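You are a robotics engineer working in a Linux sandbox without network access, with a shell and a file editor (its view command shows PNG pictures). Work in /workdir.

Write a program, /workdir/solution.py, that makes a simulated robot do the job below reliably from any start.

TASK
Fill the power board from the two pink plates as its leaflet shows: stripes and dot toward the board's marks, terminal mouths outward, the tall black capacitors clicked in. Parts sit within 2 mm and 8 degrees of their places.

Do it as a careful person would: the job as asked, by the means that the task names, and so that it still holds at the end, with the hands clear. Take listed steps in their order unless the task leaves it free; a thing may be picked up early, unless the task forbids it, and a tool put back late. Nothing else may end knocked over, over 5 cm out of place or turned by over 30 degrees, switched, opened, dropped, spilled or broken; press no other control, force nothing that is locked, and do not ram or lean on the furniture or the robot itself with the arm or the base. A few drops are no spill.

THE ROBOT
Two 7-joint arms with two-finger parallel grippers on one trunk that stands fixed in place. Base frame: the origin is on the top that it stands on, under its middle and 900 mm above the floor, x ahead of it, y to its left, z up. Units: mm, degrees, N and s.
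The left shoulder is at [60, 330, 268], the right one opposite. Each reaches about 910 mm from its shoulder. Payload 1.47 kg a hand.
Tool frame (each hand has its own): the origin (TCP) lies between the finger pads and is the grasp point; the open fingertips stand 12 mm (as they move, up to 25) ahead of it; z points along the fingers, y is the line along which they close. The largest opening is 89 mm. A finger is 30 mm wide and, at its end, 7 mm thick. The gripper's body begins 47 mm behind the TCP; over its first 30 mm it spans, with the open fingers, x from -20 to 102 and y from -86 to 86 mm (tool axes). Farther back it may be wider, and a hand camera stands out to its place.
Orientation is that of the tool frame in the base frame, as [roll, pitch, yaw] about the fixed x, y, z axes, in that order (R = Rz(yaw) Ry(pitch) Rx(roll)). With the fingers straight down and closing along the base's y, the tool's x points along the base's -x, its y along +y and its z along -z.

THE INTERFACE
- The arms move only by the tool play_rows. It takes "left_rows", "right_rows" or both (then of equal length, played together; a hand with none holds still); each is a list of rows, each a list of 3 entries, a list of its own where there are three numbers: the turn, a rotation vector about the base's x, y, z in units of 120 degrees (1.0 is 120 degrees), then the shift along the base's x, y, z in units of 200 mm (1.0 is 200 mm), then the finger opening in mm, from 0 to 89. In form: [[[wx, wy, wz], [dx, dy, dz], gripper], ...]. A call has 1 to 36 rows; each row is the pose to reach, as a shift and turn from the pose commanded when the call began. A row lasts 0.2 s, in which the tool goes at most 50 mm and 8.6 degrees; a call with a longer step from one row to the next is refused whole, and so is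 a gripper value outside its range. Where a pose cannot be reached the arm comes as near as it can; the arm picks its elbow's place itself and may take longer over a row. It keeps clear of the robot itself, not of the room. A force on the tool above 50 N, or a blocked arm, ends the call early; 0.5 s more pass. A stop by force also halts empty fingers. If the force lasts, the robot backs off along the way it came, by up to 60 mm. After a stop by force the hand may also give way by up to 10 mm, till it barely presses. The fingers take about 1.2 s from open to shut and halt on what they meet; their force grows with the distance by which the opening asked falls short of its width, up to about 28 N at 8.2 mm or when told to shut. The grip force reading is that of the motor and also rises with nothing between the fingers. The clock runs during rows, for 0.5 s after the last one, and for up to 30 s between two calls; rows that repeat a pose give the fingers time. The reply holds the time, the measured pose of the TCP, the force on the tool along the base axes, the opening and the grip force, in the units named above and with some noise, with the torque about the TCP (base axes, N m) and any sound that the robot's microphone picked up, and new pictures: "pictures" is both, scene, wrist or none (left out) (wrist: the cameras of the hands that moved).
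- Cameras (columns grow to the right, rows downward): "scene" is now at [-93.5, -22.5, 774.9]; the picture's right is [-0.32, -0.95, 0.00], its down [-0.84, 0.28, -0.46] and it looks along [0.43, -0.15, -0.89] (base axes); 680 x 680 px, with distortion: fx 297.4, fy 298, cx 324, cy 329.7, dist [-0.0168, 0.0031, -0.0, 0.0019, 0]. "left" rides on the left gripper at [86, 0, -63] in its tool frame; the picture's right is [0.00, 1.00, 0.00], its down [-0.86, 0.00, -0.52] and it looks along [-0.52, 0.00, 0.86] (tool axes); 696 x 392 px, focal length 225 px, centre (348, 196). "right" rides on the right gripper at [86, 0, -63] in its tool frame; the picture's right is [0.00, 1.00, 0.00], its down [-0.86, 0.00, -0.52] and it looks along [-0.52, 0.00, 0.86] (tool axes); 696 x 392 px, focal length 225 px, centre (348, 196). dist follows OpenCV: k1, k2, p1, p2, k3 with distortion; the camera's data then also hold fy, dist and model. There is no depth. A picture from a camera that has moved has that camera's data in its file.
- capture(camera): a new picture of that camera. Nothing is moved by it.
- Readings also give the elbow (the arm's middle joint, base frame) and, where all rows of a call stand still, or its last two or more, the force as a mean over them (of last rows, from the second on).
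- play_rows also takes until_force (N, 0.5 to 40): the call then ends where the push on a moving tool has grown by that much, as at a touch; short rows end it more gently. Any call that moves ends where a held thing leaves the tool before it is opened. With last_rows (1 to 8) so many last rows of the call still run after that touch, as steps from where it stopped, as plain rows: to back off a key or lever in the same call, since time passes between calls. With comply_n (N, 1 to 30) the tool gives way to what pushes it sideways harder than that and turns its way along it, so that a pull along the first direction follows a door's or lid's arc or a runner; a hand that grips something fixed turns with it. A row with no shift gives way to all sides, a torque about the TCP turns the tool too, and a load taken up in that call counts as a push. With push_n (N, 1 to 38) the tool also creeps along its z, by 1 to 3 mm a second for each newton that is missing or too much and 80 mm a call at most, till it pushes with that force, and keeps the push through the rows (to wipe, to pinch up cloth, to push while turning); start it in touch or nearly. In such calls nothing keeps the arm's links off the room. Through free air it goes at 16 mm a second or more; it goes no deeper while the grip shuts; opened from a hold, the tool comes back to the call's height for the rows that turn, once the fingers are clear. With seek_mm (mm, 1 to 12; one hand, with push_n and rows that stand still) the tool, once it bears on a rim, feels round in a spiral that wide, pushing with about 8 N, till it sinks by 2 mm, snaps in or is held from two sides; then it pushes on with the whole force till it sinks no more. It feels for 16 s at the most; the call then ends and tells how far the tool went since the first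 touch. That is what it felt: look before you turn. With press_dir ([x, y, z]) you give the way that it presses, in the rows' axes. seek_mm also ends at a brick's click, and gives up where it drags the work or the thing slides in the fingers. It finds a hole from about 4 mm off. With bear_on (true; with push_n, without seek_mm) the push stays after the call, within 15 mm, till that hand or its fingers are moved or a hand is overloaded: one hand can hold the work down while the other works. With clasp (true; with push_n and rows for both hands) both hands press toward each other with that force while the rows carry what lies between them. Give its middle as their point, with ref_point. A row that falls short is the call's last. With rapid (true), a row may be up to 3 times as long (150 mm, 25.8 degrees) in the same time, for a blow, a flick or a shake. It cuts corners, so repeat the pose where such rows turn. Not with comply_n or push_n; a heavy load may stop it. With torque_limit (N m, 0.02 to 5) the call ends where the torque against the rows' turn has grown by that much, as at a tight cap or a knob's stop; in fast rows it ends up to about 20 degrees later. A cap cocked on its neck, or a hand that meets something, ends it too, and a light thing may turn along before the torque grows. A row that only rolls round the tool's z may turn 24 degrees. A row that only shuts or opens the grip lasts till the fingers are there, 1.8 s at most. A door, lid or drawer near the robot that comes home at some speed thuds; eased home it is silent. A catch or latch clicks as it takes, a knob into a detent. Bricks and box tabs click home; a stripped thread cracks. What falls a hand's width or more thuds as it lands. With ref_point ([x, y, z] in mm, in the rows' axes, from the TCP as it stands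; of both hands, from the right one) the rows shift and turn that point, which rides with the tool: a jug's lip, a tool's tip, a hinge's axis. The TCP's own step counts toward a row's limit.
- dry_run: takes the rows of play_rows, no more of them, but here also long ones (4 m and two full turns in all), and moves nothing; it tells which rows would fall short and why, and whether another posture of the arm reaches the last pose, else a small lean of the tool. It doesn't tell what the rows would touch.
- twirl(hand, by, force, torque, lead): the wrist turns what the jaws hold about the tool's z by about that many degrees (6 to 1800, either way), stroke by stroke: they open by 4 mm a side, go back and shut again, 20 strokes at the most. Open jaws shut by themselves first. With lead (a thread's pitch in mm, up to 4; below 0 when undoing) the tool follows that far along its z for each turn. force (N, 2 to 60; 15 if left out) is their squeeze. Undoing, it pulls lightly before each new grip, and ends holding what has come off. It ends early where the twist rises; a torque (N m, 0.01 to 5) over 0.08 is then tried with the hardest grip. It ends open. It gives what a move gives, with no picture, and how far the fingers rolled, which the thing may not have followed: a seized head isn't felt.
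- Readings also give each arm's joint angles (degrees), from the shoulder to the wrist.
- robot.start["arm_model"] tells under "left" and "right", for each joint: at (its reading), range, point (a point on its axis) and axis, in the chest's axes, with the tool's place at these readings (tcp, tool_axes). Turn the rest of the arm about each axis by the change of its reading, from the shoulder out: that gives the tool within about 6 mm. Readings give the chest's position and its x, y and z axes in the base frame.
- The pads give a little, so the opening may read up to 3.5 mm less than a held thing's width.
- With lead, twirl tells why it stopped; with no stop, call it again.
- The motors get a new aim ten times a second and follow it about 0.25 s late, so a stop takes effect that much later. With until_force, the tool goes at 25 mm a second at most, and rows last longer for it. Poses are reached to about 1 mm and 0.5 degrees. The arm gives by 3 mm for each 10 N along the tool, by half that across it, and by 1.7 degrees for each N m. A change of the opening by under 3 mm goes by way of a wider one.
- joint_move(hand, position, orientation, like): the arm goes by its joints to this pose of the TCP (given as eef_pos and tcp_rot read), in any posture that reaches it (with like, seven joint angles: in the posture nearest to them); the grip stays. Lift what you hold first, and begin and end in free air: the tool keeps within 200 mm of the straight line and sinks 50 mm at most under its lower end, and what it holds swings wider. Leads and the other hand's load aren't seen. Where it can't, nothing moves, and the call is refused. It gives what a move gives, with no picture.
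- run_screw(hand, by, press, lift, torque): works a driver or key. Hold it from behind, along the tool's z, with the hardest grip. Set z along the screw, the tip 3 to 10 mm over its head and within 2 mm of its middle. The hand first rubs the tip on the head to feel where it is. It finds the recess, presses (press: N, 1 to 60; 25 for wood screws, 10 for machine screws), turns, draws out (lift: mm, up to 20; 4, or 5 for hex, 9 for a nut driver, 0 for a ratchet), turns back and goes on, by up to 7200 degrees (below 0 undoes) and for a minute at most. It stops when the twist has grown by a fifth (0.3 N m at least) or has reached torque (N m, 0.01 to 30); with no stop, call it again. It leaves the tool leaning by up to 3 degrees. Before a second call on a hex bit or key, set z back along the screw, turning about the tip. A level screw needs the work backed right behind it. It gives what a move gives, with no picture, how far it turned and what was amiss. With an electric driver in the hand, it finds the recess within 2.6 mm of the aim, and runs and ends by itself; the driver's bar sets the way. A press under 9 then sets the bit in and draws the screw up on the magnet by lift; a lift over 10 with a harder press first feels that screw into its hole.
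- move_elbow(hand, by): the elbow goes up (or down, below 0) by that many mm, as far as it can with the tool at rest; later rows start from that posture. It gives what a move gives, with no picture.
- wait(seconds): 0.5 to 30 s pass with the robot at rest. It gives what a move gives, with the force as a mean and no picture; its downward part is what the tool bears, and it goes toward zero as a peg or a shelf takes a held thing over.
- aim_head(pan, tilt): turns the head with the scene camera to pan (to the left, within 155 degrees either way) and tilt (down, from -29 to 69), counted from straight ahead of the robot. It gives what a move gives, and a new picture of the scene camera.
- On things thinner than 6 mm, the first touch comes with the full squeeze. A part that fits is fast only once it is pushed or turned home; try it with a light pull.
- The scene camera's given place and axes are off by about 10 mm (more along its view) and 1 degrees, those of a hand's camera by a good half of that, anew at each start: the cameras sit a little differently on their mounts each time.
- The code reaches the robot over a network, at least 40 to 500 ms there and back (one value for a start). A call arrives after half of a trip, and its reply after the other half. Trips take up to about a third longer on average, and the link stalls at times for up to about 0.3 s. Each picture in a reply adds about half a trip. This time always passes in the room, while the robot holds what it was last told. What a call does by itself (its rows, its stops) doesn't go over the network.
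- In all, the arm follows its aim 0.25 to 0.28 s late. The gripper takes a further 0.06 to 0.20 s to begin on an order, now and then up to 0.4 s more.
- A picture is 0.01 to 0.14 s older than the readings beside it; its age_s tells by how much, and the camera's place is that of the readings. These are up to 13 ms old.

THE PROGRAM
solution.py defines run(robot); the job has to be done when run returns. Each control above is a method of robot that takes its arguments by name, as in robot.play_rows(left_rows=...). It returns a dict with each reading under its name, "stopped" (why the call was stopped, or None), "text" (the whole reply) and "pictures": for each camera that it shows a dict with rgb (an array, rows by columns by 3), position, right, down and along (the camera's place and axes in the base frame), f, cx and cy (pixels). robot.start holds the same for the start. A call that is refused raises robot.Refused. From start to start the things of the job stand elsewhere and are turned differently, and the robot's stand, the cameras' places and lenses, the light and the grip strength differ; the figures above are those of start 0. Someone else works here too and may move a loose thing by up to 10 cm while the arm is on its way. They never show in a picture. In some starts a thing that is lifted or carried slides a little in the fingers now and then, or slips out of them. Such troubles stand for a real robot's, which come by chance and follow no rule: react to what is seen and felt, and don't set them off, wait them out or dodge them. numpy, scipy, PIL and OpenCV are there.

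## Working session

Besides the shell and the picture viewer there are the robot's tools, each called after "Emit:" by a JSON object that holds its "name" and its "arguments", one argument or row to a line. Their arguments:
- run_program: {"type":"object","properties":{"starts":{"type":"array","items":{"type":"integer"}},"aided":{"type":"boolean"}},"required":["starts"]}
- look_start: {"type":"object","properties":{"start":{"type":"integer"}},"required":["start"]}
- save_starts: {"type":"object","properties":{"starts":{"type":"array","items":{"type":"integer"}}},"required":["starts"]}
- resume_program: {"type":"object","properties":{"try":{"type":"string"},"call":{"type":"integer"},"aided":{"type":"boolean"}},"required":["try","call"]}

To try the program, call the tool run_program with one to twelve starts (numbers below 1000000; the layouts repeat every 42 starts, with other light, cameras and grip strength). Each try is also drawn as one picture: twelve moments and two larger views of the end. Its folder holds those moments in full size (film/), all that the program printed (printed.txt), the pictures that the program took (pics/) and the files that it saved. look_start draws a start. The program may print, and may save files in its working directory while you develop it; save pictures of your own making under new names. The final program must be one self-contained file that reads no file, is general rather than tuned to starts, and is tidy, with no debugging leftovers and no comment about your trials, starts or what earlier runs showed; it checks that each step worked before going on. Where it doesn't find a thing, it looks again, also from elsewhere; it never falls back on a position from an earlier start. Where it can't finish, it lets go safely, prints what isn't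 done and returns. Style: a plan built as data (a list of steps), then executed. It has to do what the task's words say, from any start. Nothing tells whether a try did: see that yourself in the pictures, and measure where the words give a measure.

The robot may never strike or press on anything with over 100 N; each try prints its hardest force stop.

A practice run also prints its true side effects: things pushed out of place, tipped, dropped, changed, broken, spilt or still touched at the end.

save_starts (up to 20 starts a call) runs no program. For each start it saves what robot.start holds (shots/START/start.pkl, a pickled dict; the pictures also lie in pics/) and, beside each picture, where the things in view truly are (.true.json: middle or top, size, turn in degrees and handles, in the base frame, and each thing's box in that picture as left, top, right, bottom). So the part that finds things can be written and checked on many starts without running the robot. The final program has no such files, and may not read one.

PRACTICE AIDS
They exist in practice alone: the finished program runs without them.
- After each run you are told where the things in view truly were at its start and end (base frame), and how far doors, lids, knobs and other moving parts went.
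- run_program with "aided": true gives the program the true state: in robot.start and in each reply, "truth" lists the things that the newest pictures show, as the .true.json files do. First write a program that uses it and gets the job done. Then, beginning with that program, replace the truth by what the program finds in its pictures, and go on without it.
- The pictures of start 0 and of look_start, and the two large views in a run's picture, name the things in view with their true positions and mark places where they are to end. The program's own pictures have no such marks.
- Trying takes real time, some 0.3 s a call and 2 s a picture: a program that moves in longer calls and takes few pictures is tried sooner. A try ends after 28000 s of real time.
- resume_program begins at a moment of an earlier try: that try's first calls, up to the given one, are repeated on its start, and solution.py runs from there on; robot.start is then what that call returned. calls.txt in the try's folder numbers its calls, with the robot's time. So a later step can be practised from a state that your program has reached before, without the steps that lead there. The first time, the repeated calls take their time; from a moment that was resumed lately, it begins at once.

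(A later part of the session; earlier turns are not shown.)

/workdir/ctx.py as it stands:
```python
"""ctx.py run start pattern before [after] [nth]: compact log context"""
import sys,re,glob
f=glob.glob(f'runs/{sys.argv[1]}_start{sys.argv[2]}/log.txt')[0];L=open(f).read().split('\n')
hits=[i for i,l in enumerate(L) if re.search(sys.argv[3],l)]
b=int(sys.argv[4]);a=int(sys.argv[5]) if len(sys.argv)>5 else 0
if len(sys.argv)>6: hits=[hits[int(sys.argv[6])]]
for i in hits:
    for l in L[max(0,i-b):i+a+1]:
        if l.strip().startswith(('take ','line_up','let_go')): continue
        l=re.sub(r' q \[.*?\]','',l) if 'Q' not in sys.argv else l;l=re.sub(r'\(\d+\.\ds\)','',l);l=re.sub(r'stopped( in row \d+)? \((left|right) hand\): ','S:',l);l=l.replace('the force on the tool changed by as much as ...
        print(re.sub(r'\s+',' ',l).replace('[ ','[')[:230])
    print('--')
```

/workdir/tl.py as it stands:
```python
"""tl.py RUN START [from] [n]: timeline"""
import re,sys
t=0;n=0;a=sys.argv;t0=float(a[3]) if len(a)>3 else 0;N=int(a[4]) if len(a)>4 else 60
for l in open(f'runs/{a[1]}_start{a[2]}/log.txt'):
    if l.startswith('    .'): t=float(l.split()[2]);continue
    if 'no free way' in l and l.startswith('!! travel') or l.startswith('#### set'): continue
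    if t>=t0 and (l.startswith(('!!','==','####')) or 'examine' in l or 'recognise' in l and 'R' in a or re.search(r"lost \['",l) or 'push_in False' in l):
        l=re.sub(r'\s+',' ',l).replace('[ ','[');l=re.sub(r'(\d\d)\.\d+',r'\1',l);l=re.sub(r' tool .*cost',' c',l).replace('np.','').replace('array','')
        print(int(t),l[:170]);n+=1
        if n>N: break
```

Emit:
{"name": "run_program", "arguments": {
  "starts": [252,253,254,256,258,260,269,268,271,277,282,290],
  "aided": true
}}

```text
start 252: the program ran to its end; ended at 856 s after 544 calls; force stops 0; side effects: none; picture: runs/023_start252/film.png
truly, at the start (base frame, mm): solder pallet middle [307.0, -216.0, 12.0], turned -102.0 degrees; potted transformer middle [266.0, 110.0, 25.0], turned 20.0 degrees; finned regulator middle [289.0, 41.0, 27.0], turned -70.0 degrees; ring choke middle [215.0, 92.0, 24.0], turned -70.0 degrees; bridge rectifier middle [240.0, 24.0, 14.0], turned 20.0 degrees; film capacitor middle [172.0, 76.0, 18.0], turned -70.0 degrees; film capacitor middle [197.0, 8.0, 18.0], turned 20.0 degrees; mains terminal middle [142.0, 25.0, 18.0], turned -70.0 degrees; filter capacitor middle [318.0, -422.0, 21.0], turned -85.0 degrees; filter capacitor middle [322.0, -470.0, 21.0], turned 95.0 degrees; upright fuse holder middle [232.0, -525.0, 21.0], turned 5.0 degrees; output relay middle [271.0, -436.0, 19.0], turned 95.0 degrees; output relay middle [277.0, -506.0, 19.0], turned -85.0 degrees; output terminal middle [224.0, -429.0, 18.0], turned -85.0 degrees; output terminal middle [228.0, -477.0, 18.0], turned 95.0 degrees; snap-in capacitor middle [369.0, -426.0, 28.0], turned 95.0 degrees
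truly, at the end (base frame, mm): solder pallet middle [307.0, -216.0, 12.0], turned -102.0 degrees; potted transformer middle [373.0, -152.0, 32.0], turned -102.0 degrees; finned regulator middle [339.0, -307.0, 35.0], turned -102.0 degrees; ring choke middle [333.0, -135.0, 31.0], turned -102.0 degrees; bridge rectifier middle [323.0, -177.0, 21.0], turned -102.0 degrees; film capacitor middle [287.0, -171.0, 25.0], turned -102.0 degrees; film capacitor middle [297.0, -128.0, 25.0], turned 78.0 degrees; mains terminal middle [258.0, -134.0, 25.0], turned -102.0 degrees; filter capacitor middle [302.0, -279.0, 28.0], turned -102.0 degrees; filter capacitor middle [316.0, -214.0, 28.0], turned -103.0 degrees; filter capacitor middle [309.0, -246.0, 28.0], turned -104.0 degrees; upright fuse holder middle [296.0, -309.0, 29.0], turned 78.0 degrees; output relay middle [264.0, -284.0, 26.0], turned -102.0 degrees; output relay middle [275.0, -231.0, 26.0], turned -102.0 degrees; output terminal middle [240.0, -224.0, 25.0], turned -102.0 degrees; output terminal middle [228.0, -277.0, 25.0], turned -102.0 degrees
Trouble in 'set the filter capacitor at (62, 8)': forced drop
The board is filled.
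views 160 worst [1.6 1.9] ['snap-i unseen', 'snap-i unseen'] cpu 104

start 253: the program ran to its end; ended at 1365 s after 661 calls; force stops 0; side effects: none; picture: runs/023_start253/film.png
truly, at the start (base frame, mm): solder pallet middle [324.0, -206.0, 12.0], turned -98.0 degrees; potted transformer middle [329.0, 116.0, 25.0], turned 8.0 degrees; finned regulator middle [337.0, 45.0, 27.0], turned -82.0 degrees; ring choke middle [276.0, 109.0, 24.0], turned -82.0 degrees; bridge rectifier middle [286.0, 37.0, 14.0], turned 8.0 degrees; film capacitor middle [230.0, 102.0, 18.0], turned -82.0 degrees; film capacitor middle [240.0, 31.0, 18.0], turned 8.0 degrees; mains terminal middle [190.0, 58.0, 18.0], turned -82.0 degrees; filter capacitor middle [298.0, -397.0, 21.0], turned -85.0 degrees; filter capacitor middle [302.0, -445.0, 21.0], turned 95.0 degrees; filter capacitor middle [307.0, -492.0, 21.0], turned -175.0 degrees; upright fuse holder middle [213.0, -501.0, 21.0], turned 5.0 degrees; output relay middle [251.0, -411.0, 19.0], turned 95.0 degrees; output relay middle [257.0, -481.0, 19.0], turned -85.0 degrees; output terminal middle [205.0, -405.0, 18.0], turned -85.0 degrees; output terminal middle [209.0, -453.0, 18.0], turned 95.0 degrees
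truly, at the end (base frame, mm): solder pallet middle [324.0, -175.0, 12.0], turned -98.0 degrees; potted transformer middle [386.0, -107.0, 32.0], turned -98.0 degrees; finned regulator middle [362.0, -264.0, 35.0], turned -98.0 degrees; ring choke middle [345.0, -94.0, 31.0], turned -98.0 degrees; bridge rectifier middle [338.0, -135.0, 21.0], turned -98.0 degrees; film capacitor middle [302.0, -131.0, 25.0], turned -98.0 degrees; film capacitor middle [309.0, -88.0, 25.0], turned 82.0 degrees; mains terminal middle [271.0, -97.0, 25.0], turned -98.0 degrees; filter capacitor middle [323.0, -238.0, 28.0], turned -99.0 degrees; filter capacitor middle [333.0, -173.0, 28.0], turned -99.0 degrees; filter capacitor middle [328.0, -205.0, 28.0], turned -99.0 degrees; upright fuse holder middle [319.0, -269.0, 29.0], turned 81.0 degrees; output relay middle [286.0, -246.0, 26.0], turned -99.0 degrees; output relay middle [293.0, -193.0, 26.0], turned -98.0 degrees; output terminal middle [258.0, -188.0, 25.0], turned -98.0 degrees; output terminal middle [250.0, -241.0, 25.0], turned -99.0 degrees
Trouble in 'set the film capacitor at (-84, -28)': forced drop
Trouble in 'set the output relay at (76, -28)': the output relay does not go into its holes
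The board is filled.
views 198 worst [1.8 0.6] ['snap-i unseen', 'snap-i unseen'] cpu 143

start 254: the program ran to its end; ended at 916 s after 556 calls; force stops 0; side effects: none; picture: runs/023_start254/film.png
truly, at the start (base frame, mm): solder pallet middle [313.0, -223.0, 12.0], turned -104.0 degrees; potted transformer middle [358.0, 50.0, 25.0], turned -1.0 degrees; finned regulator middle [355.0, -22.0, 27.0], turned -91.0 degrees; ring choke middle [304.0, 51.0, 24.0], turned -91.0 degrees; bridge rectifier middle [303.0, -21.0, 14.0], turned -1.0 degrees; film capacitor middle [258.0, 51.0, 18.0], turned -91.0 degrees; film capacitor middle [257.0, -21.0, 18.0], turned -1.0 degrees; mains terminal middle [212.0, 14.0, 18.0], turned -91.0 degrees; filter capacitor middle [268.0, -443.0, 21.0], turned -89.0 degrees; filter capacitor middle [268.0, -491.0, 21.0], turned 91.0 degrees; filter capacitor middle [269.0, -539.0, 21.0], turned -179.0 degrees; upright fuse holder middle [175.0, -540.0, 21.0], turned 1.0 degrees; output relay middle [220.0, -453.0, 19.0], turned 91.0 degrees; output relay middle [221.0, -523.0, 19.0], turned -89.0 degrees; output terminal middle [174.0, -444.0, 18.0], turned -89.0 degrees; output terminal middle [174.0, -492.0, 18.0], turned 91.0 degrees
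truly, at the end (base frame, mm): solder pallet middle [312.0, -223.0, 12.0], turned -104.0 degrees; potted transformer middle [381.0, -161.0, 32.0], turned -104.0 degrees; finned regulator middle [341.0, -315.0, 35.0], turned -104.0 degrees; ring choke middle [341.0, -143.0, 31.0], turned -104.0 degrees; bridge rectifier middle [331.0, -184.0, 21.0], turned -104.0 degrees; film capacitor middle [306.0, -135.0, 25.0], turned -104.0 degrees; film capacitor middle [295.0, -178.0, 25.0], turned 76.0 degrees; mains terminal middle [267.0, -139.0, 25.0], turned -104.0 degrees; filter capacitor middle [305.0, -286.0, 28.0], turned -104.0 degrees; filter capacitor middle [321.0, -221.0, 28.0], turned -104.0 degrees; filter capacitor middle [313.0, -253.0, 28.0], turned -104.0 degrees; upright fuse holder middle [297.0, -316.0, 29.0], turned 76.0 degrees; output relay middle [267.0, -290.0, 26.0], turned -104.0 degrees; output relay middle [280.0, -238.0, 26.0], turned -104.0 degrees; output terminal middle [245.0, -229.0, 25.0], turned -104.0 degrees; output terminal middle [232.0, -281.0, 25.0], turned -104.0 degrees
Trouble in 'set the output terminal at (22, -64)': forced drop
The board is filled.
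views 170 worst [1.6 0.1] ['snap-i unseen', 'snap-i unseen'] cpu 125

start 256: the program ran to its end; ended at 870 s after 564 calls; force stops 0; side effects: none; picture: runs/023_start256/film.png
truly, at the start (base frame, mm): solder pallet middle [285.0, -229.0, 12.0], turned -100.0 degrees; potted transformer middle [347.0, 80.0, 25.0], turned -13.0 degrees; finned regulator middle [328.0, 11.0, 27.0], turned -103.0 degrees; ring choke middle [294.0, 93.0, 24.0], turned -103.0 degrees; bridge rectifier middle [278.0, 23.0, 14.0], turned -13.0 degrees; film capacitor middle [250.0, 103.0, 18.0], turned -103.0 degrees; film capacitor middle [233.0, 33.0, 18.0], turned -13.0 degrees; mains terminal middle [196.0, 77.0, 18.0], turned -103.0 degrees; filter capacitor middle [360.0, -423.0, 21.0], turned -95.0 degrees; filter capacitor middle [356.0, -470.0, 21.0], turned 85.0 degrees; filter capacitor middle [352.0, -518.0, 21.0], turned 175.0 degrees; upright fuse holder middle [259.0, -510.0, 21.0], turned -5.0 degrees; output relay middle [312.0, -428.0, 19.0], turned 85.0 degrees; output relay middle [306.0, -498.0, 19.0], turned -95.0 degrees; output terminal middle [267.0, -414.0, 18.0], turned -95.0 degrees; output terminal middle [263.0, -462.0, 18.0], turned 85.0 degrees
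truly, at the end (base frame, mm): solder pallet middle [286.0, -229.0, 12.0], turned -100.0 degrees; potted transformer middle [350.0, -163.0, 32.0], turned -100.0 degrees; finned regulator middle [320.0, -319.0, 35.0], turned -100.0 degrees; ring choke middle [309.0, -148.0, 31.0], turned -100.0 degrees; bridge rectifier middle [301.0, -190.0, 21.0], turned -100.0 degrees; film capacitor middle [265.0, -185.0, 25.0], turned -100.0 degrees; film capacitor middle [273.0, -142.0, 25.0], turned -100.0 degrees; mains terminal middle [235.0, -149.0, 25.0], turned -100.0 degrees; filter capacitor middle [282.0, -292.0, 28.0], turned -98.0 degrees; filter capacitor middle [294.0, -227.0, 28.0], turned -101.0 degrees; filter capacitor middle [288.0, -259.0, 28.0], turned -101.0 degrees; upright fuse holder middle [277.0, -323.0, 29.0], turned 80.0 degrees; output relay middle [245.0, -299.0, 26.0], turned -100.0 degrees; output relay middle [254.0, -246.0, 26.0], turned -100.0 degrees; output terminal middle [218.0, -240.0, 25.0], turned -101.0 degrees; output terminal middle [209.0, -293.0, 25.0], turned -100.0 degrees
Trouble in 'set the filter capacitor at (62, 8)': forced drop
The board is filled.
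views 161 worst [1.4 2.2] ['snap-i unseen', 'snap-i unseen'] cpu 119

start 258: the program ran to its end; ended at 853 s after 511 calls; force stops 0; side effects: none; picture: runs/023_start258/film.png
truly, at the start (base frame, mm): solder pallet middle [285.0, -218.0, 12.0], turned -84.0 degrees; potted transformer middle [381.0, 105.0, 25.0], turned 7.0 degrees; finned regulator middle [387.0, 34.0, 27.0], turned -83.0 degrees; ring choke middle [327.0, 99.0, 24.0], turned -83.0 degrees; bridge rectifier middle [335.0, 28.0, 14.0], turned 7.0 degrees; film capacitor middle [281.0, 94.0, 18.0], turned -83.0 degrees; film capacitor middle [290.0, 23.0, 18.0], turned 7.0 degrees; mains terminal middle [240.0, 51.0, 18.0], turned -83.0 degrees; filter capacitor middle [323.0, -398.0, 21.0], turned -92.0 degrees; filter capacitor middle [321.0, -446.0, 21.0], turned 88.0 degrees; filter capacitor middle [320.0, -494.0, 21.0], turned 178.0 degrees; upright fuse holder middle [226.0, -491.0, 21.0], turned -2.0 degrees; output relay middle [274.0, -407.0, 19.0], turned 88.0 degrees; output relay middle [272.0, -477.0, 19.0], turned -92.0 degrees; output terminal middle [229.0, -395.0, 18.0], turned -92.0 degrees; output terminal middle [227.0, -443.0, 18.0], turned 88.0 degrees
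truly, at the end (base frame, mm): solder pallet middle [285.0, -218.0, 12.0], turned -84.0 degrees; potted transformer middle [329.0, -137.0, 32.0], turned -84.0 degrees; finned regulator middle [343.0, -295.0, 35.0], turned -84.0 degrees; ring choke middle [285.0, -133.0, 31.0], turned -84.0 degrees; bridge rectifier middle [289.0, -175.0, 21.0], turned -84.0 degrees; film capacitor middle [253.0, -182.0, 25.0], turned -84.0 degrees; film capacitor middle [249.0, -137.0, 25.0], turned -84.0 degrees; mains terminal middle [214.0, -155.0, 25.0], turned -84.0 degrees; filter capacitor middle [299.0, -279.0, 28.0], turned -84.0 degrees; filter capacitor middle [293.0, -214.0, 28.0], turned -84.0 degrees; filter capacitor middle [296.0, -246.0, 28.0], turned -83.0 degrees; upright fuse holder middle [303.0, -311.0, 29.0], turned 97.0 degrees; output relay middle [265.0, -296.0, 26.0], turned -84.0 degrees; output relay middle [260.0, -243.0, 26.0], turned -84.0 degrees; output terminal middle [223.0, -246.0, 25.0], turned -84.0 degrees; output terminal middle [230.0, -301.0, 25.0], turned -84.0 degrees
Trouble in 'set the transformer at (-76, 52)': forced drop
The board is filled.
views 151 worst [1.3 1. ] ['snap-i unseen', 'snap-i unseen'] cpu 122

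start 260: the program ran to its end; ended at 831 s after 530 calls; force stops 0; side effects: none; picture: runs/023_start260/film.png
truly, at the start (base frame, mm): solder pallet middle [327.0, -224.0, 12.0], turned -92.0 degrees; potted transformer middle [376.0, 96.0, 25.0], turned 5.0 degrees; finned regulator middle [380.0, 24.0, 27.0], turned -85.0 degrees; ring choke middle [322.0, 91.0, 24.0], turned -85.0 degrees; bridge rectifier middle [329.0, 19.0, 14.0], turned 5.0 degrees; film capacitor middle [276.0, 86.0, 18.0], turned -85.0 degrees; film capacitor middle [283.0, 15.0, 18.0], turned 5.0 degrees; mains terminal middle [234.0, 44.0, 18.0], turned -85.0 degrees; filter capacitor middle [316.0, -413.0, 21.0], turned -91.0 degrees; filter capacitor middle [315.0, -461.0, 21.0], turned 89.0 degrees; filter capacitor middle [315.0, -509.0, 21.0], turned 179.0 degrees; upright fuse holder middle [221.0, -508.0, 21.0], turned -1.0 degrees; output relay middle [268.0, -423.0, 19.0], turned 89.0 degrees; output relay middle [267.0, -493.0, 19.0], turned -91.0 degrees; output terminal middle [222.0, -412.0, 18.0], turned -91.0 degrees; output terminal middle [221.0, -460.0, 18.0], turned 89.0 degrees
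truly, at the end (base frame, mm): solder pallet middle [277.0, -180.0, 12.0], turned -91.0 degrees; potted transformer middle [331.0, -104.0, 32.0], turned -91.0 degrees; finned regulator middle [326.0, -263.0, 35.0], turned -91.0 degrees; ring choke middle [287.0, -96.0, 31.0], turned -90.0 degrees; bridge rectifier middle [286.0, -138.0, 21.0], turned -91.0 degrees; film capacitor middle [251.0, -96.0, 25.0], turned -91.0 degrees; film capacitor middle [250.0, -140.0, 25.0], turned -91.0 degrees; mains terminal middle [215.0, -109.0, 25.0], turned -91.0 degrees; filter capacitor middle [285.0, -242.0, 28.0], turned -90.0 degrees; filter capacitor middle [285.0, -209.0, 28.0], turned -91.0 degrees; filter capacitor middle [286.0, -176.0, 28.0], turned -89.0 degrees; upright fuse holder middle [284.0, -274.0, 29.0], turned 88.0 degrees; output relay middle [249.0, -256.0, 26.0], turned -91.0 degrees; output relay middle [249.0, -202.0, 26.0], turned -91.0 degrees; output terminal middle [213.0, -201.0, 25.0], turned -91.0 degrees; output terminal middle [213.0, -255.0, 25.0], turned -91.0 degrees
Trouble in 'set the bridge rectifier at (-42, 8)': forced drop
The board is filled.
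views 157 worst [1. 2.] ['snap-i unseen', 'snap-i unseen'] cpu 91

start 269: the program ran to its end; ended at 1097 s after 584 calls; force stops 0; side effects: none; picture: runs/023_start269/film.png
truly, at the start (base frame, mm): solder pallet middle [329.0, -234.0, 12.0], turned -94.0 degrees; potted transformer middle [429.0, 78.0, 25.0], turned -7.0 degrees; finned regulator middle [418.0, 7.0, 27.0], turned -97.0 degrees; ring choke middle [376.0, 84.0, 24.0], turned -97.0 degrees; bridge rectifier middle [367.0, 13.0, 14.0], turned -7.0 degrees; film capacitor middle [330.0, 90.0, 18.0], turned -97.0 degrees; film capacitor middle [321.0, 18.0, 18.0], turned -7.0 degrees; mains terminal middle [280.0, 58.0, 18.0], turned -97.0 degrees; filter capacitor middle [350.0, -413.0, 21.0], turned -92.0 degrees; filter capacitor middle [346.0, -508.0, 21.0], turned 178.0 degrees; upright fuse holder middle [252.0, -505.0, 21.0], turned -2.0 degrees; output relay middle [301.0, -421.0, 19.0], turned 88.0 degrees; output relay middle [298.0, -491.0, 19.0], turned -92.0 degrees; output terminal middle [256.0, -409.0, 18.0], turned -92.0 degrees; output terminal middle [254.0, -457.0, 18.0], turned 88.0 degrees; snap-in capacitor middle [399.0, -423.0, 28.0], turned 88.0 degrees
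truly, at the end (base frame, mm): solder pallet middle [329.0, -234.0, 12.0], turned -94.0 degrees; potted transformer middle [387.0, -162.0, 32.0], turned -94.0 degrees; finned regulator middle [373.0, -320.0, 35.0], turned -95.0 degrees; ring choke middle [344.0, -152.0, 31.0], turned -94.0 degrees; bridge rectifier middle [341.0, -193.0, 21.0], turned -94.0 degrees; film capacitor middle [305.0, -192.0, 25.0], turned -94.0 degrees; film capacitor middle [308.0, -149.0, 25.0], turned -94.0 degrees; mains terminal middle [271.0, -160.0, 25.0], turned -94.0 degrees; filter capacitor middle [332.0, -297.0, 28.0], turned -96.0 degrees; filter capacitor middle [338.0, -231.0, 28.0], turned -96.0 degrees; filter capacitor middle [335.0, -264.0, 28.0], turned -95.0 degrees; upright fuse holder middle [330.0, -329.0, 29.0], turned 85.0 degrees; output relay middle [295.0, -308.0, 26.0], turned -94.0 degrees; output relay middle [300.0, -254.0, 26.0], turned -94.0 degrees; output terminal middle [263.0, -251.0, 25.0], turned -95.0 degrees; output terminal middle [259.0, -305.0, 25.0], turned -95.0 degrees
Trouble in 'set the mains terminal at (-70, -64)': forced drop
Trouble in 'set the output relay at (22, -28)': the right arm did not arrive (stopped in row 3 (right hand): the force on the tool changed by as much as was asked; the commanded pose now lies on the row's line, as far along as the tool got)
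The board is filled.
views 176 worst [1.5 1.5] ['snap-i unseen'] cpu 191

start 268: the program ran to its end; ended at 921 s after 578 calls; force stops 0; side effects: none; picture: runs/023_start268/film.png
truly, at the start (base frame, mm): solder pallet middle [315.0, -224.0, 12.0], turned -85.0 degrees; potted transformer middle [429.0, 71.0, 25.0], turned -24.0 degrees; finned regulator middle [398.0, 6.0, 27.0], turned -114.0 degrees; ring choke middle [379.0, 93.0, 24.0], turned -114.0 degrees; bridge rectifier middle [350.0, 27.0, 14.0], turned -24.0 degrees; film capacitor middle [337.0, 112.0, 18.0], turned -114.0 degrees; film capacitor middle [308.0, 46.0, 18.0], turned -24.0 degrees; mains terminal middle [280.0, 95.0, 18.0], turned -114.0 degrees; filter capacitor middle [324.0, -412.0, 21.0], turned -91.0 degrees; filter capacitor middle [323.0, -460.0, 21.0], turned 89.0 degrees; filter capacitor middle [323.0, -508.0, 21.0], turned 179.0 degrees; upright fuse holder middle [229.0, -506.0, 21.0], turned -1.0 degrees; output relay middle [276.0, -421.0, 19.0], turned 89.0 degrees; output relay middle [275.0, -491.0, 19.0], turned -91.0 degrees; output terminal middle [230.0, -410.0, 18.0], turned -91.0 degrees; output terminal middle [229.0, -458.0, 18.0], turned 89.0 degrees
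truly, at the end (base frame, mm): solder pallet middle [315.0, -224.0, 12.0], turned -85.0 degrees; potted transformer middle [360.0, -143.0, 32.0], turned -85.0 degrees; finned regulator middle [372.0, -302.0, 35.0], turned -85.0 degrees; ring choke middle [316.0, -139.0, 31.0], turned -85.0 degrees; bridge rectifier middle [319.0, -182.0, 21.0], turned -85.0 degrees; film capacitor middle [284.0, -187.0, 25.0], turned -85.0 degrees; film capacitor middle [280.0, -143.0, 25.0], turned 95.0 degrees; mains terminal middle [245.0, -160.0, 25.0], turned -84.0 degrees; filter capacitor middle [329.0, -285.0, 28.0], turned -86.0 degrees; filter capacitor middle [326.0, -252.0, 28.0], turned -86.0 degrees; filter capacitor middle [323.0, -220.0, 28.0], turned -86.0 degrees; upright fuse holder middle [331.0, -317.0, 29.0], turned 96.0 degrees; output relay middle [294.0, -303.0, 26.0], turned -85.0 degrees; output relay middle [289.0, -248.0, 26.0], turned -85.0 degrees; output terminal middle [253.0, -251.0, 25.0], turned -85.0 degrees; output terminal middle [258.0, -305.0, 25.0], turned -85.0 degrees
Trouble in 'set the mains terminal at (-70, -64)': forced drop
The board is filled.
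views 169 worst [1.  1.1] ['snap-i unseen'] cpu 152

start 271: the program ran to its end; ended at 995 s after 614 calls; force stops 0; side effects: none; picture: runs/023_start271/film.png
truly, at the start (base frame, mm): solder pallet middle [275.0, -207.0, 12.0], turned -89.0 degrees; potted transformer middle [399.0, 117.0, 25.0], turned 9.0 degrees; finned regulator middle [408.0, 46.0, 27.0], turned -81.0 degrees; ring choke middle [346.0, 108.0, 24.0], turned -81.0 degrees; bridge rectifier middle [357.0, 37.0, 14.0], turned 9.0 degrees; film capacitor middle [300.0, 101.0, 18.0], turned -81.0 degrees; film capacitor middle [312.0, 30.0, 18.0], turned 9.0 degrees; mains terminal middle [261.0, 56.0, 18.0], turned -81.0 degrees; filter capacitor middle [329.0, -442.0, 21.0], turned -92.0 degrees; filter capacitor middle [327.0, -489.0, 21.0], turned 88.0 degrees; filter capacitor middle [325.0, -537.0, 21.0], turned 178.0 degrees; upright fuse holder middle [231.0, -534.0, 21.0], turned -2.0 degrees; output relay middle [280.0, -450.0, 19.0], turned 88.0 degrees; output relay middle [277.0, -519.0, 19.0], turned -92.0 degrees; output terminal middle [235.0, -438.0, 18.0], turned -92.0 degrees; output terminal middle [233.0, -486.0, 18.0], turned 88.0 degrees
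truly, at the end (base frame, mm): solder pallet middle [335.0, -275.0, 12.0], turned -87.0 degrees; potted transformer middle [383.0, -196.0, 32.0], turned -87.0 degrees; finned regulator middle [389.0, -354.0, 35.0], turned -87.0 degrees; ring choke middle [338.0, -190.0, 31.0], turned -87.0 degrees; bridge rectifier middle [341.0, -233.0, 21.0], turned -87.0 degrees; film capacitor middle [305.0, -237.0, 25.0], turned 93.0 degrees; film capacitor middle [302.0, -193.0, 25.0], turned -87.0 degrees; mains terminal middle [267.0, -209.0, 25.0], turned -88.0 degrees; filter capacitor middle [347.0, -336.0, 28.0], turned -87.0 degrees; filter capacitor middle [343.0, -271.0, 28.0], turned -88.0 degrees; filter capacitor middle [344.0, -303.0, 28.0], turned -87.0 degrees; upright fuse holder middle [348.0, -368.0, 29.0], turned 93.0 degrees; output relay middle [308.0, -298.0, 26.0], turned -87.0 degrees; output relay middle [311.0, -352.0, 26.0], turned -87.0 degrees; output terminal middle [272.0, -300.0, 25.0], turned -87.0 degrees; output terminal middle [276.0, -355.0, 25.0], turned -87.0 degrees
Trouble in 'set the film capacitor at (-40, -28)': forced drop
The board is filled.
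views 178 worst [1.1 1.1] [] cpu 137

start 277: the program ran to its end; ended at 1077 s after 659 calls; force stops 0; side effects: none; picture: runs/023_start277/film.png
truly, at the start (base frame, mm): solder pallet middle [299.0, -221.0, 12.0], turned -90.0 degrees; potted transformer middle [369.0, 71.0, 25.0], turned 10.0 degrees; finned regulator middle [380.0, -1.0, 27.0], turned -80.0 degrees; ring choke middle [316.0, 61.0, 24.0], turned -80.0 degrees; bridge rectifier middle [329.0, -10.0, 14.0], turned 10.0 degrees; film capacitor middle [270.0, 52.0, 18.0], turned -80.0 degrees; film capacitor middle [284.0, -18.0, 18.0], turned 10.0 degrees; mains terminal middle [232.0, 7.0, 18.0], turned -80.0 degrees; filter capacitor middle [326.0, -395.0, 21.0], turned -89.0 degrees; filter capacitor middle [327.0, -443.0, 21.0], turned 91.0 degrees; upright fuse holder middle [234.0, -493.0, 21.0], turned 1.0 degrees; output relay middle [278.0, -406.0, 19.0], turned 91.0 degrees; output relay middle [280.0, -476.0, 19.0], turned -89.0 degrees; output terminal middle [232.0, -397.0, 18.0], turned -89.0 degrees; output terminal middle [233.0, -445.0, 18.0], turned 91.0 degrees; snap-in capacitor middle [376.0, -402.0, 28.0], turned 91.0 degrees
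truly, at the end (base frame, mm): solder pallet middle [269.0, -212.0, 12.0], turned -90.0 degrees; potted transformer middle [321.0, -136.0, 32.0], turned -90.0 degrees; finned regulator middle [319.0, -295.0, 35.0], turned -90.0 degrees; ring choke middle [278.0, -128.0, 31.0], turned -91.0 degrees; bridge rectifier middle [277.0, -170.0, 21.0], turned -90.0 degrees; film capacitor middle [242.0, -128.0, 25.0], turned -92.0 degrees; film capacitor middle [242.0, -172.0, 25.0], turned -90.0 degrees; mains terminal middle [205.0, -142.0, 25.0], turned -91.0 degrees; filter capacitor middle [277.0, -274.0, 28.0], turned -90.0 degrees; filter capacitor middle [277.0, -208.0, 28.0], turned -89.0 degrees; filter capacitor middle [277.0, -242.0, 28.0], turned -90.0 degrees; upright fuse holder middle [277.0, -306.0, 29.0], turned 91.0 degrees; output relay middle [241.0, -288.0, 26.0], turned -90.0 degrees; output relay middle [241.0, -234.0, 26.0], turned -90.0 degrees; output terminal middle [205.0, -234.0, 25.0], turned -90.0 degrees; output terminal middle [205.0, -288.0, 25.0], turned -90.0 degrees
Trouble in 'set the film capacitor at (-40, -28)': forced drop
Trouble in 'set the film capacitor at (-40, -28)': the film capacitor does not go into its holes
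The board is filled.
views 188 worst [1.2 2. ] ['snap-i unseen', 'snap-i unseen'] cpu 131

start 282: the program ran to its end; ended at 991 s after 591 calls; force stops 0; side effects: none; picture: runs/023_start282/film.png
truly, at the start (base frame, mm): solder pallet middle [327.0, -215.0, 12.0], turned -80.0 degrees; potted transformer middle [405.0, 100.0, 25.0], turned -3.0 degrees; finned regulator middle [400.0, 28.0, 27.0], turned -93.0 degrees; ring choke middle [351.0, 103.0, 24.0], turned -93.0 degrees; bridge rectifier middle [348.0, 31.0, 14.0], turned -3.0 degrees; film capacitor middle [305.0, 105.0, 18.0], turned -93.0 degrees; film capacitor middle [302.0, 33.0, 18.0], turned -3.0 degrees; mains terminal middle [258.0, 69.0, 18.0], turned -93.0 degrees; filter capacitor middle [341.0, -418.0, 21.0], turned -96.0 degrees; filter capacitor middle [336.0, -465.0, 21.0], turned 84.0 degrees; filter capacitor middle [330.0, -513.0, 21.0], turned 174.0 degrees; upright fuse holder middle [237.0, -503.0, 21.0], turned -6.0 degrees; output relay middle [292.0, -422.0, 19.0], turned 84.0 degrees; output relay middle [284.0, -492.0, 19.0], turned -96.0 degrees; output terminal middle [247.0, -407.0, 18.0], turned -96.0 degrees; output terminal middle [242.0, -455.0, 18.0], turned 84.0 degrees
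truly, at the end (base frame, mm): solder pallet middle [327.0, -215.0, 12.0], turned -80.0 degrees; potted transformer middle [366.0, -132.0, 32.0], turned -80.0 degrees; finned regulator middle [390.0, -288.0, 35.0], turned -81.0 degrees; ring choke middle [321.0, -131.0, 31.0], turned -80.0 degrees; bridge rectifier middle [328.0, -173.0, 21.0], turned -80.0 degrees; film capacitor middle [293.0, -180.0, 25.0], turned -80.0 degrees; film capacitor middle [286.0, -137.0, 25.0], turned -80.0 degrees; mains terminal middle [253.0, -156.0, 25.0], turned -80.0 degrees; filter capacitor middle [346.0, -275.0, 28.0], turned -79.0 degrees; filter capacitor middle [335.0, -210.0, 28.0], turned -80.0 degrees; filter capacitor middle [340.0, -243.0, 28.0], turned -80.0 degrees; upright fuse holder middle [351.0, -306.0, 29.0], turned 99.0 degrees; output relay middle [303.0, -242.0, 26.0], turned -80.0 degrees; output relay middle [312.0, -295.0, 26.0], turned -81.0 degrees; output terminal middle [268.0, -247.0, 25.0], turned -80.0 degrees; output terminal middle [277.0, -301.0, 25.0], turned -80.0 degrees
Trouble in 'set the mains terminal at (-70, -64)': forced drop
The board is filled.
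views 171 worst [1.4 1.4] ['snap-i unseen'] cpu 134

start 290: the program ran to its end; ended at 1459 s after 711 calls; force stops 0; side effects: none; picture: runs/023_start290/film.png
truly, at the start (base frame, mm): solder pallet middle [335.0, -198.0, 12.0], turned -89.0 degrees; potted transformer middle [399.0, 64.0, 25.0], turned -20.0 degrees; finned regulator middle [372.0, -3.0, 27.0], turned -110.0 degrees; ring choke middle [348.0, 83.0, 24.0], turned -110.0 degrees; bridge rectifier middle [324.0, 15.0, 14.0], turned -20.0 degrees; film capacitor middle [305.0, 99.0, 18.0], turned -110.0 degrees; film capacitor middle [280.0, 31.0, 18.0], turned -20.0 degrees; mains terminal middle [249.0, 79.0, 18.0], turned -110.0 degrees; filter capacitor middle [310.0, -415.0, 21.0], turned -76.0 degrees; filter capacitor middle [322.0, -462.0, 21.0], turned 104.0 degrees; filter capacitor middle [334.0, -508.0, 21.0], turned -166.0 degrees; upright fuse holder middle [243.0, -531.0, 21.0], turned 14.0 degrees; output relay middle [266.0, -437.0, 19.0], turned 104.0 degrees; output relay middle [283.0, -504.0, 19.0], turned -76.0 degrees; output terminal middle [219.0, -438.0, 18.0], turned -76.0 degrees; output terminal middle [231.0, -485.0, 18.0], turned 104.0 degrees
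truly, at the end (base frame, mm): solder pallet middle [334.0, -198.0, 12.0], turned -88.0 degrees; potted transformer middle [505.0, 66.0, 19.0], turned 154.0 degrees; finned regulator middle [387.0, -279.0, 35.0], turned -89.0 degrees; ring choke middle [340.0, -113.0, 31.0], turned -88.0 degrees; bridge rectifier middle [341.0, -155.0, 21.0], turned -89.0 degrees; film capacitor middle [306.0, -158.0, 25.0], turned -89.0 degrees; film capacitor middle [304.0, -114.0, 25.0], turned 92.0 degrees; mains terminal middle [269.0, -129.0, 25.0], turned -88.0 degrees; filter capacitor middle [344.0, -260.0, 28.0], turned -89.0 degrees; filter capacitor middle [343.0, -193.0, 28.0], turned -88.0 degrees; filter capacitor middle [344.0, -226.0, 28.0], turned -88.0 degrees; upright fuse holder middle [345.0, -292.0, 29.0], turned 92.0 degrees; output relay middle [309.0, -274.0, 26.0], turned -89.0 degrees; output relay middle [307.0, -221.0, 26.0], turned -88.0 degrees; output terminal middle [271.0, -221.0, 25.0], turned -89.0 degrees; output terminal middle [273.0, -275.0, 25.0], turned -89.0 degrees
Trouble in 'set the transformer at (-76, 52)': forced drop
Trouble in 'set the transformer at (-76, 52)': no way was found to bring the transformer to its place
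Trouble in 'set the transformer at (-76, 52)': no way was found to bring the transformer to its place
Trouble in 'set the transformer at (-76, 52)': no way was found to bring the transformer to its place
Trouble in 'set the transformer at (-76, 52)': no way was found to bring the transformer to its place
Trouble in 'set the transformer at (-76, 52)': no way was found to bring the transformer to its place
Trouble in 'set the ring choke at (-84, 8)': the ring choke has turned in the fingers
Not done: set the transformer at (-76, 52)
views 231 worst [1.2 0.7] ['transf unseen'] cpu 369
```

```bash
cd /workdir; for d in runs/023_start*; do echo -n "$(basename $d | cut -c10-) snap $(grep -c "'heard': '.*snap" $d/log.txt) pop $(grep -c "'heard': '.*pop" $d/log.txt) fast $(grep -c is_fast $d/log.txt) thud $(grep -c "thud" $d/log.txt) seek $(grep -c 'first touch' $d/log.txt) out $(grep -c 'push_in False' $d/log.txt) ref $(grep -c 'refused' $d/log.txt) lean $(grep -c 'leant' $d/log.txt)| "; done; echo; python ctx.py 023 253 'does not go into' 62 0 0 | grep -v 'VIEW\|fit_part' | cut -c1-150; python ctx.py 023 269 'did not arrive' 14 0 0 | cut -c1-150;  python ctx.py 023 290 'has turned' 14 0 0 | cut -c1-150
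```

```text
252 snap 2 pop 0 fast 0 thud 0 seek 2 out 0 ref 1 lean 0| 253 snap 2 pop 0 fast 0 thud 0 seek 6 out 4 ref 0 lean 0| 254 snap 2 pop 0 fast 0 thud 0 seek 3 out 0 ref 0 lean 0| 256 snap 2 pop 0 fast 0 thud 0 seek 5 out 0 ref 2 lean 0| 258 snap 2 pop 0 fast 0 thud 0 seek 0 out 0 ref 0 lean 0| 260 snap 2 pop 0 fast 0 thud 0 seek 5 out 0 ref 0 lean 0| 268 snap 2 pop 0 fast 0 thud 0 seek 0 out 0 ref 0 lean 0| 269 snap 2 pop 0 fast 0 thud 0 seek 3 out 0 ref 2 lean 0| 271 snap 2 pop 0 fast 0 thud 0 seek 5 out 0 ref 0 lean 0| 277 snap 2 pop 0 fast 0 thud 0 seek 5 out 4 ref 2 lean 0| 282 snap 2 pop 0 fast 0 thud 0 seek 7 out 0 ref 0 lean 0| 290 snap 2 pop 0 fast 0 thud 0 seek 2 out 0 ref 0 lean 0| 
 find_from_above True colour 0.88 
 . r 668.1 [250.6 -409.7 51.9] F [-0.2 -0.2 0.6] g 20.9 0.0 
 . r 669.7 [251.1 -410.3 40.4] F [0. 0. -0.1] g 20.9 0.0 
 . r 671.7 [251. -410.2 40.4] F [0.1 -0.2 0.6] g 12.5 27.9 
 measure_held [-0.47 0.46 0.07 0.09 -0.12 -0.09] 
 . r 674.1 [250.7 -410.5 51.6] F [-1. -0.4 -0.6] g 12.5 28.3 
 . r 675.5 [251.3 -409.8 73.2] F [-0.3 0.6 0.2] g 12.5 27.8 
 measure_held [-0.37 0.43 0.07 0.1 -0.31 -0.07] 
 . r 680.0 [288.3 -246.7 86.9] F [0.4 -0.2 0.1] g 13.2 27.9 
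 . r 681.3 [285.7 -247.2 84.2] F [-0.6 -1.3 -0.1] g 13.2 27.5 
 measure_held [0.41 0.73 -0.74 0.31 -1.84 -0.09] 
 follow_board True [324.26 -175.72 19.59 -98.46] 
 . r 684.2 [286.7 -246. 58.4] F [0.2 -1.3 0.3] g 13.2 28.0 
 measure_held [1.64 0.82 -0.69 0.39 -1.88 -0.08] 
 follow_board True [323.98 -175.52 19.33 -98.37] 
 . r 686.2 [286.2 -244.7 56.3] F [-0.5 -0.4 4.4] g 13.2 28.1 
 . r 687.8 [286.3 -244.8 56.3] F [0.5 -0.2 0. ] g 13.2 28.0 S:force 
 . r 693.1 [285.1 -245.6 50.6] F [0.3 -0.7 1.1] g 13.2 27.9 S:it sank and bears again, or is held from two sides {'the right tool went since the first
 . r 694.4 [285.3 -245.9 50.6] F [0. 1.1 0.4] g 13.2 27.6 
 push_in False height 3.72 
 . r 695.9 [285. -245.8 60.9] F [-0.4 -0.1 0. ] g 13.2 28.3 
 measure_held [3.41 0.85 -0.59 0.51 -2.51 -0.07] 
 follow_board True [323.99 -175.47 19.5 -98.41] 
 . r 697.9 [285.9 -243.8 56.2] F [-1.3 -0.2 3.9] g 13.2 28.2 
 . r 699.5 [286.5 -243.6 56.2] F [-0.7 -0.4 1.3] g 13.2 27.6 S:force 
 . r 704.7 [285.4 -245.5 50.7] F [0.6 -0.5 -0.1] g 13.2 27.8 S:it sank and bears again, or is held from two sides {'the right tool went since the firs
 . r 706.0 [285.5 -245.5 50.7] F [1.4 -0.6 1.5] g 13.2 27.7 
 push_in False height 3.64 
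 . r 707.5 [285.3 -245.4 60.2] F [0.5 0.8 0.2] g 13.2 28.3 
 measure_held [3.83 0.9 -0.53 0.67 -1.32 -0.05] 
 follow_board True [324. -175.37 19.43 -98.42] 
 . r 709.6 [287.1 -242.5 56.4] F [-0.8 -1.5 3.6] g 13.2 28.0 
 . r 711.2 [287.4 -242.4 56.5] F [0.4 -0.4 1.1] g 13.2 27.9 S:force 
 . r 728.8 [286.7 -241.2 56.4] F [0.6 2.4 7.4] g 13.2 27.9 {'the right tool went since the first touch': [-0.6, 1.1, 0.0]}
 . r 730.0 [286.6 -241.3 56.5] F [0.3 -0.1 1.3] g 13.2 27.9 
 push_in False height 9.38 
 . r 731.4 [286.7 -241.3 60.7] F [0.1 -1. 0.3] g 13.2 27.5 
 measure_held [3.56 0.9 -0.52 0.77 -0.26 -0.03] 
 follow_board True [323.96 -175.63 19.4 -98.44] 
 . r 733.6 [286.8 -243.4 56.6] F [0.1 0.9 4.8] g 13.2 27.8 
 . r 735.1 [286.9 -243.4 56.7] F [0.6 -0.1 1.2] g 13.2 28.2 S:force 
 . r 742.9 [285.2 -246.4 50.9] F [-0.1 -0.2 0.4] g 13.2 27.4 S:it sank and bears again, or is held from two sides {'the right tool went since the firs
 . r 744.1 [285.2 -246.5 51. ] F [-0.6 -0.1 0.8] g 13.2 28.1 
 push_in False height 3.88 
 . r 745.7 [284.7 -246.1 60.9] F [-0.8 -0.3 0.4] g 13.2 28.0 
!! insert Trouble the output relay does not go into its holes
--
 VIEW 83 
 fit_part output relay share 0.94 moved [-0.16 -0.49 -0.01 -0.01 -0.02 0.01] 
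 measure_held [-1.14 0.16 -0.02 -0.01 0.03 -0.01] 
 . r 538.8 [297.3 -491.1 51.3] F [0.9 0.4 -0.6] g 13.0 22.9 
 . r 539.9 [297.1 -491. 73.8] F [-0.8 -0.5 0. ] g 13.0 22.5 
 VIEW 84 
 fit_part output relay share 0.94 moved [0.05 0.01 -0. -0.03 -0.54 0.01] 
 measure_held [-1.35 0.13 -0.02 -0.05 0.57 -0.02] 
 . r 542.6 [299.8 -255.7 82.6] F [0.4 0.4 -0.8] g 13.0 23.1 
 VIEW 85 
 fit_part output relay share 0.91 moved [0.04 -0.04 -0. -0.01 -0.15 -0. ] 
 measure_held [-1.38 0.16 -0.01 -0.05 0.72 -0.02] 
 follow_board True [328.9 -234.31 18.7 -94.43] 
 . r 544.9 [298.9 -255.5 63.7] F [0.1 -1.1 1.8] g 0.2 16.4 S:force 
!! glide Trouble the right arm did not arrive (S:force 
--
 . l 1093.3 [349.4 84.1 44.8] F [0.9 -0.9 0.7] g 10.5 19.9 
 VIEW 169 
 fit_part ring choke share 1.00 moved [-0.95 -0.78 -0. -0. -0. -0.02] 
 measure_held [-1.37 0.43 -0.12 0.18 -0.16 0.28] 
 . l 1095.0 [348.9 83.6 56. ] F [-0.6 -0.1 0.2] g 10.5 19.3 
 . l 1096.0 [349. 83.6 68.6] F [0. 0.5 -0.2] g 10.5 19.9 
 VIEW 170 
 fit_part ring choke share 0.98 moved [0.22 -0.07 -0. 0. 0.21 -0. ] 
 measure_held [-1.03 0.5 -0.12 0.18 -0.37 0.28] 
 . l 1098.7 [319.9 -65.6 89.9] F [0.9 -0.1 0. ] g 10.5 19.6 
 . l 1099.9 [339.3 -112.1 93.5] F [-0.4 -0.6 -0.5] g 10.5 19.8 
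 VIEW 171 
 fit_part ring choke share 0.57 moved [-0.1 0.04 0. 0. 0. 0. ] 
 fit_part ring choke share 0.57 moved [-0. 0.03 0.16 0. 0.09 0. ] 
!! measure_held Trouble the ring choke has turned in the fingers
--
```

```bash
cd /workdir; python tl.py 023 290 500 14 R; python ctx.py 023 290 'FORCED' 12 0 0 | cut -c1-130; python tl.py 023 277 150 16; python tl.py 023 253 100 26;  python tl.py 023 269 250 16
```

```text
529 == transformer left from [399 64 11 0.05 0.01 -20] to [384 -119 19 0. 0. -88] c 5.0 
564 #### FORCED DROP transformer 
564 !! hover_over Trouble forced drop 
565 #### take stock after a trouble 
615  recognise transformer 3 [401. 64. 12.] q -1.65 (([425. , 75, 51]), 'up', ([0.07, 0.99, 0.1 ]), True_) [] 
615  examine transformer False (14s) 
648  recognise transformer 3 [507. 70. 0.] q 1.34 (([504, 63, 19. ]), 'up', ([-0.03, -1. , -0.02]), True_) [([505, 66, 19], 90)] 
648  examine transformer True (9.0s) 
648 !! next_move Trouble no way was found to bring the transformer to its place 
680 #### take stock after a trouble 
731  recognise transformer 3 [504. 63. 0.] q 1.33 (([503, 63, 19]), 'up', ([-0.03, -1. , -0.02]), True_) [([505, 66, 19], 90)] 
731  examine transformer True (10s) 
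731 !! next_move Trouble no way was found to bring the transformer to its place 
763 #### take stock after a trouble 
815  recognise transformer 3 [503. 63. 0.] q 1.41 (([504, 63, 18]), 'up', ([-0.03, -1. , -0.01]), True_) [([505, 66, 19], 90)] 
 VIEW 95 
 fit_part transformer share 0.77 moved [1.69 0.08 0.01 0. 0.09 -0. ] 
 measure_held [-1.41 0.31 0.41 0.06 0.1 0.07] 
 . l 553.7 [394.5 66.9 53.3] F [0.6 0.6 -1.2] g 36.6 20.2 
 . l 555.1 [394.7 66.7 88. ] F [0.2 0.9 -1.6] g 36.6 19.7 
 VIEW 96 
 fit_part transformer share 0.72 moved [-0.69 0.11 0.04 0.2 0.7 0. ] 
 measure_held [-1.13 0.31 0.23 -0.13 0.8 0.12] 
 . l 558.8 [394.8 66.6 90.2] F [-0.5 0.4 -2. ] g 36.6 19.9 
 . l 561.0 [395.1 66.5 90.4] F [0.7 -0.1 -0.2] g 48.5 0.1 
 . l 562.1 [395. 66. 115.9] F [-0.2 1.3 0.1] g 48.5 0.0 
 . l 564.3 [395.1 65.9 116. ] F [0.5 0.5 -0.7] g 0.1 16.1 
#### FORCED DROP transformer
--
160 #### keep pictures of the bench 
190 == film capacitor left from [270 52 11 0. 0. -79] to [242 -132 19. 0. 0. -90] c 0.6 
219 == film capacitor left from [283 -18 11 -0.01 0. 10] to [241 -175 19 0. 0. -90] c 0.9 
237 #### FORCED DROP film capacitor 
237 !! hover_over Trouble forced drop 
239 #### take stock after a trouble 
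288  examine film capacitor True (4.5s) 
288 == film capacitor left from [261 -22 24 77 -89 -64] to [241 -176 20 0. 0. 89] c 12 
330  push_in False height 4.77 (0.0s) 
344  push_in False height 4.45 (0.0s) 
368  push_in False height 3.70 (0.0s) 
392  push_in False height 3.42 (0.0s) 
393 !! insert Trouble the film capacitor does not go into its holes 
428  examine film capacitor True (4.0s) 
433 #### take stock after a trouble 
479  examine film capacitor True (4.2s) 
479 == film capacitor right from [262 -22 23 27 89 -138] to [241 -172 19 0. 0. 89] c 20 
102 #### find the parts in the right plate 
116 #### find the parts in the left plate 
173 #### keep pictures of the bench 
205 == film capacitor left from [230 101 12. -0.02 0. -81] to [308 -88 19. 0. 0. -98] c 0.6 
237 #### FORCED DROP film capacitor 
237 !! hover_over Trouble forced drop 
239 #### take stock after a trouble 
320  examine film capacitor True (10s) 
320 == film capacitor right from [275 -77 24 86 -0.11 4.29] to [230 101 12. -0.02 0. -81] c 18 
405  examine film capacitor True (5.9s) 
405 == film capacitor left from [240 30 12 0.19 0.02 -171] to [308 -87 18 0. 0. -98] c 0.8 
444 == film capacitor left from [229 101 12 -0. -0. -80] to [302 -131 19 0. 0. -98] c 0.7 
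478 == bridge rectifier left from [286 37 12 -0.18 -0.03 8.48] to [337 -134 18 0. 0. -98] c 1.8 
513 == mains terminal left from [190 57 12 -0.09 0.05 -81] to [271 -96 19 0. 0. -98] c 0.5 
546 == output terminal right from [204 -405. 12. 0. -0.01 -84] to [257 -187 19 0. 0. -98] c 2.9 
587 == output terminal right from [208 -452 12. -0. 0. 94] to [250 -240 19 0. 0. -98] c 1.6 
621 == output relay right from [257 -480 12. 0.01 -0. -84] to [293 -193 19 0. 0. -98] c 2.3 
659 == output relay right from [251 -411 12. -0. 0. 95] to [285 -246 19 0. 0. -98] c 2.0 
694  push_in False height 3.72 (0.0s) 
706  push_in False height 3.64 (0.0s) 
730  push_in False height 9.38 (0.0s) 
744  push_in False height 3.88 (0.0s) 
745 !! insert Trouble the output relay does not go into its holes 
794  examine output relay True (6.8s) 
801 #### take stock after a trouble 
839 == output relay right from [251 -411 11 -0.04 0.15 96 ] to [284 -247. 18 0. 0. -98] c 3.0 
883 == filter capacitor right from [302 -444 11 -0.14 0.22 93] to [332 -172 19 0. 0. -98] c 2.6 
273 #### FORCED DROP mains terminal 
273 !! hover_over Trouble forced drop 
274 #### take stock after a trouble 
309  examine mains terminal False (7.8s) 
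358  examine mains terminal True (21s) 
358 == mains terminal left from [274 -164 34 -37 89 -130] to [270 -159 18 0. 0. -94 ] c 11 
444  examine mains terminal True (24s) 
444 == output terminal right from [255 -408 12 0. -0.01 -92] to [264 -250 17 0. 0. -94 ] c 1.3 
494 == output terminal right from [254. -456 12 -0. 0. 87] to [259 -305 19 0. 0. -94] c 2.1 
523 == output relay right from [298 -490 12 -0.01 -0.01 -92] to [299 -254. 18 0. 0. -94] c 2.4 
544 !! glide Trouble the right arm did not arrive (stopped in row 3 (right hand): the force on the tool changed by as much as was asked; the commanded pose now lies on the ro
548 #### take stock after a trouble 
603  examine output relay True (17s) 
603 == output relay right from [301 -420 12. 0. 0.01 88 ] to [295 -307 18 0. 0. -94] c 2.6 
643 == filter capacitor right from [347 -460 12 -0. 0.01 85 ] to [337 -230 18 0. 0. -94] c 2.3 
675 == filter capacitor right from [345 -508 12 0. 0. 175] to [334 -263 19 0. 0. -94] c 1.9 
704 == filter capacitor right from [349 -412 12 -0.01 -0.01 -94] to [332 -296 18 0. 0. -94] c 2.0 
```

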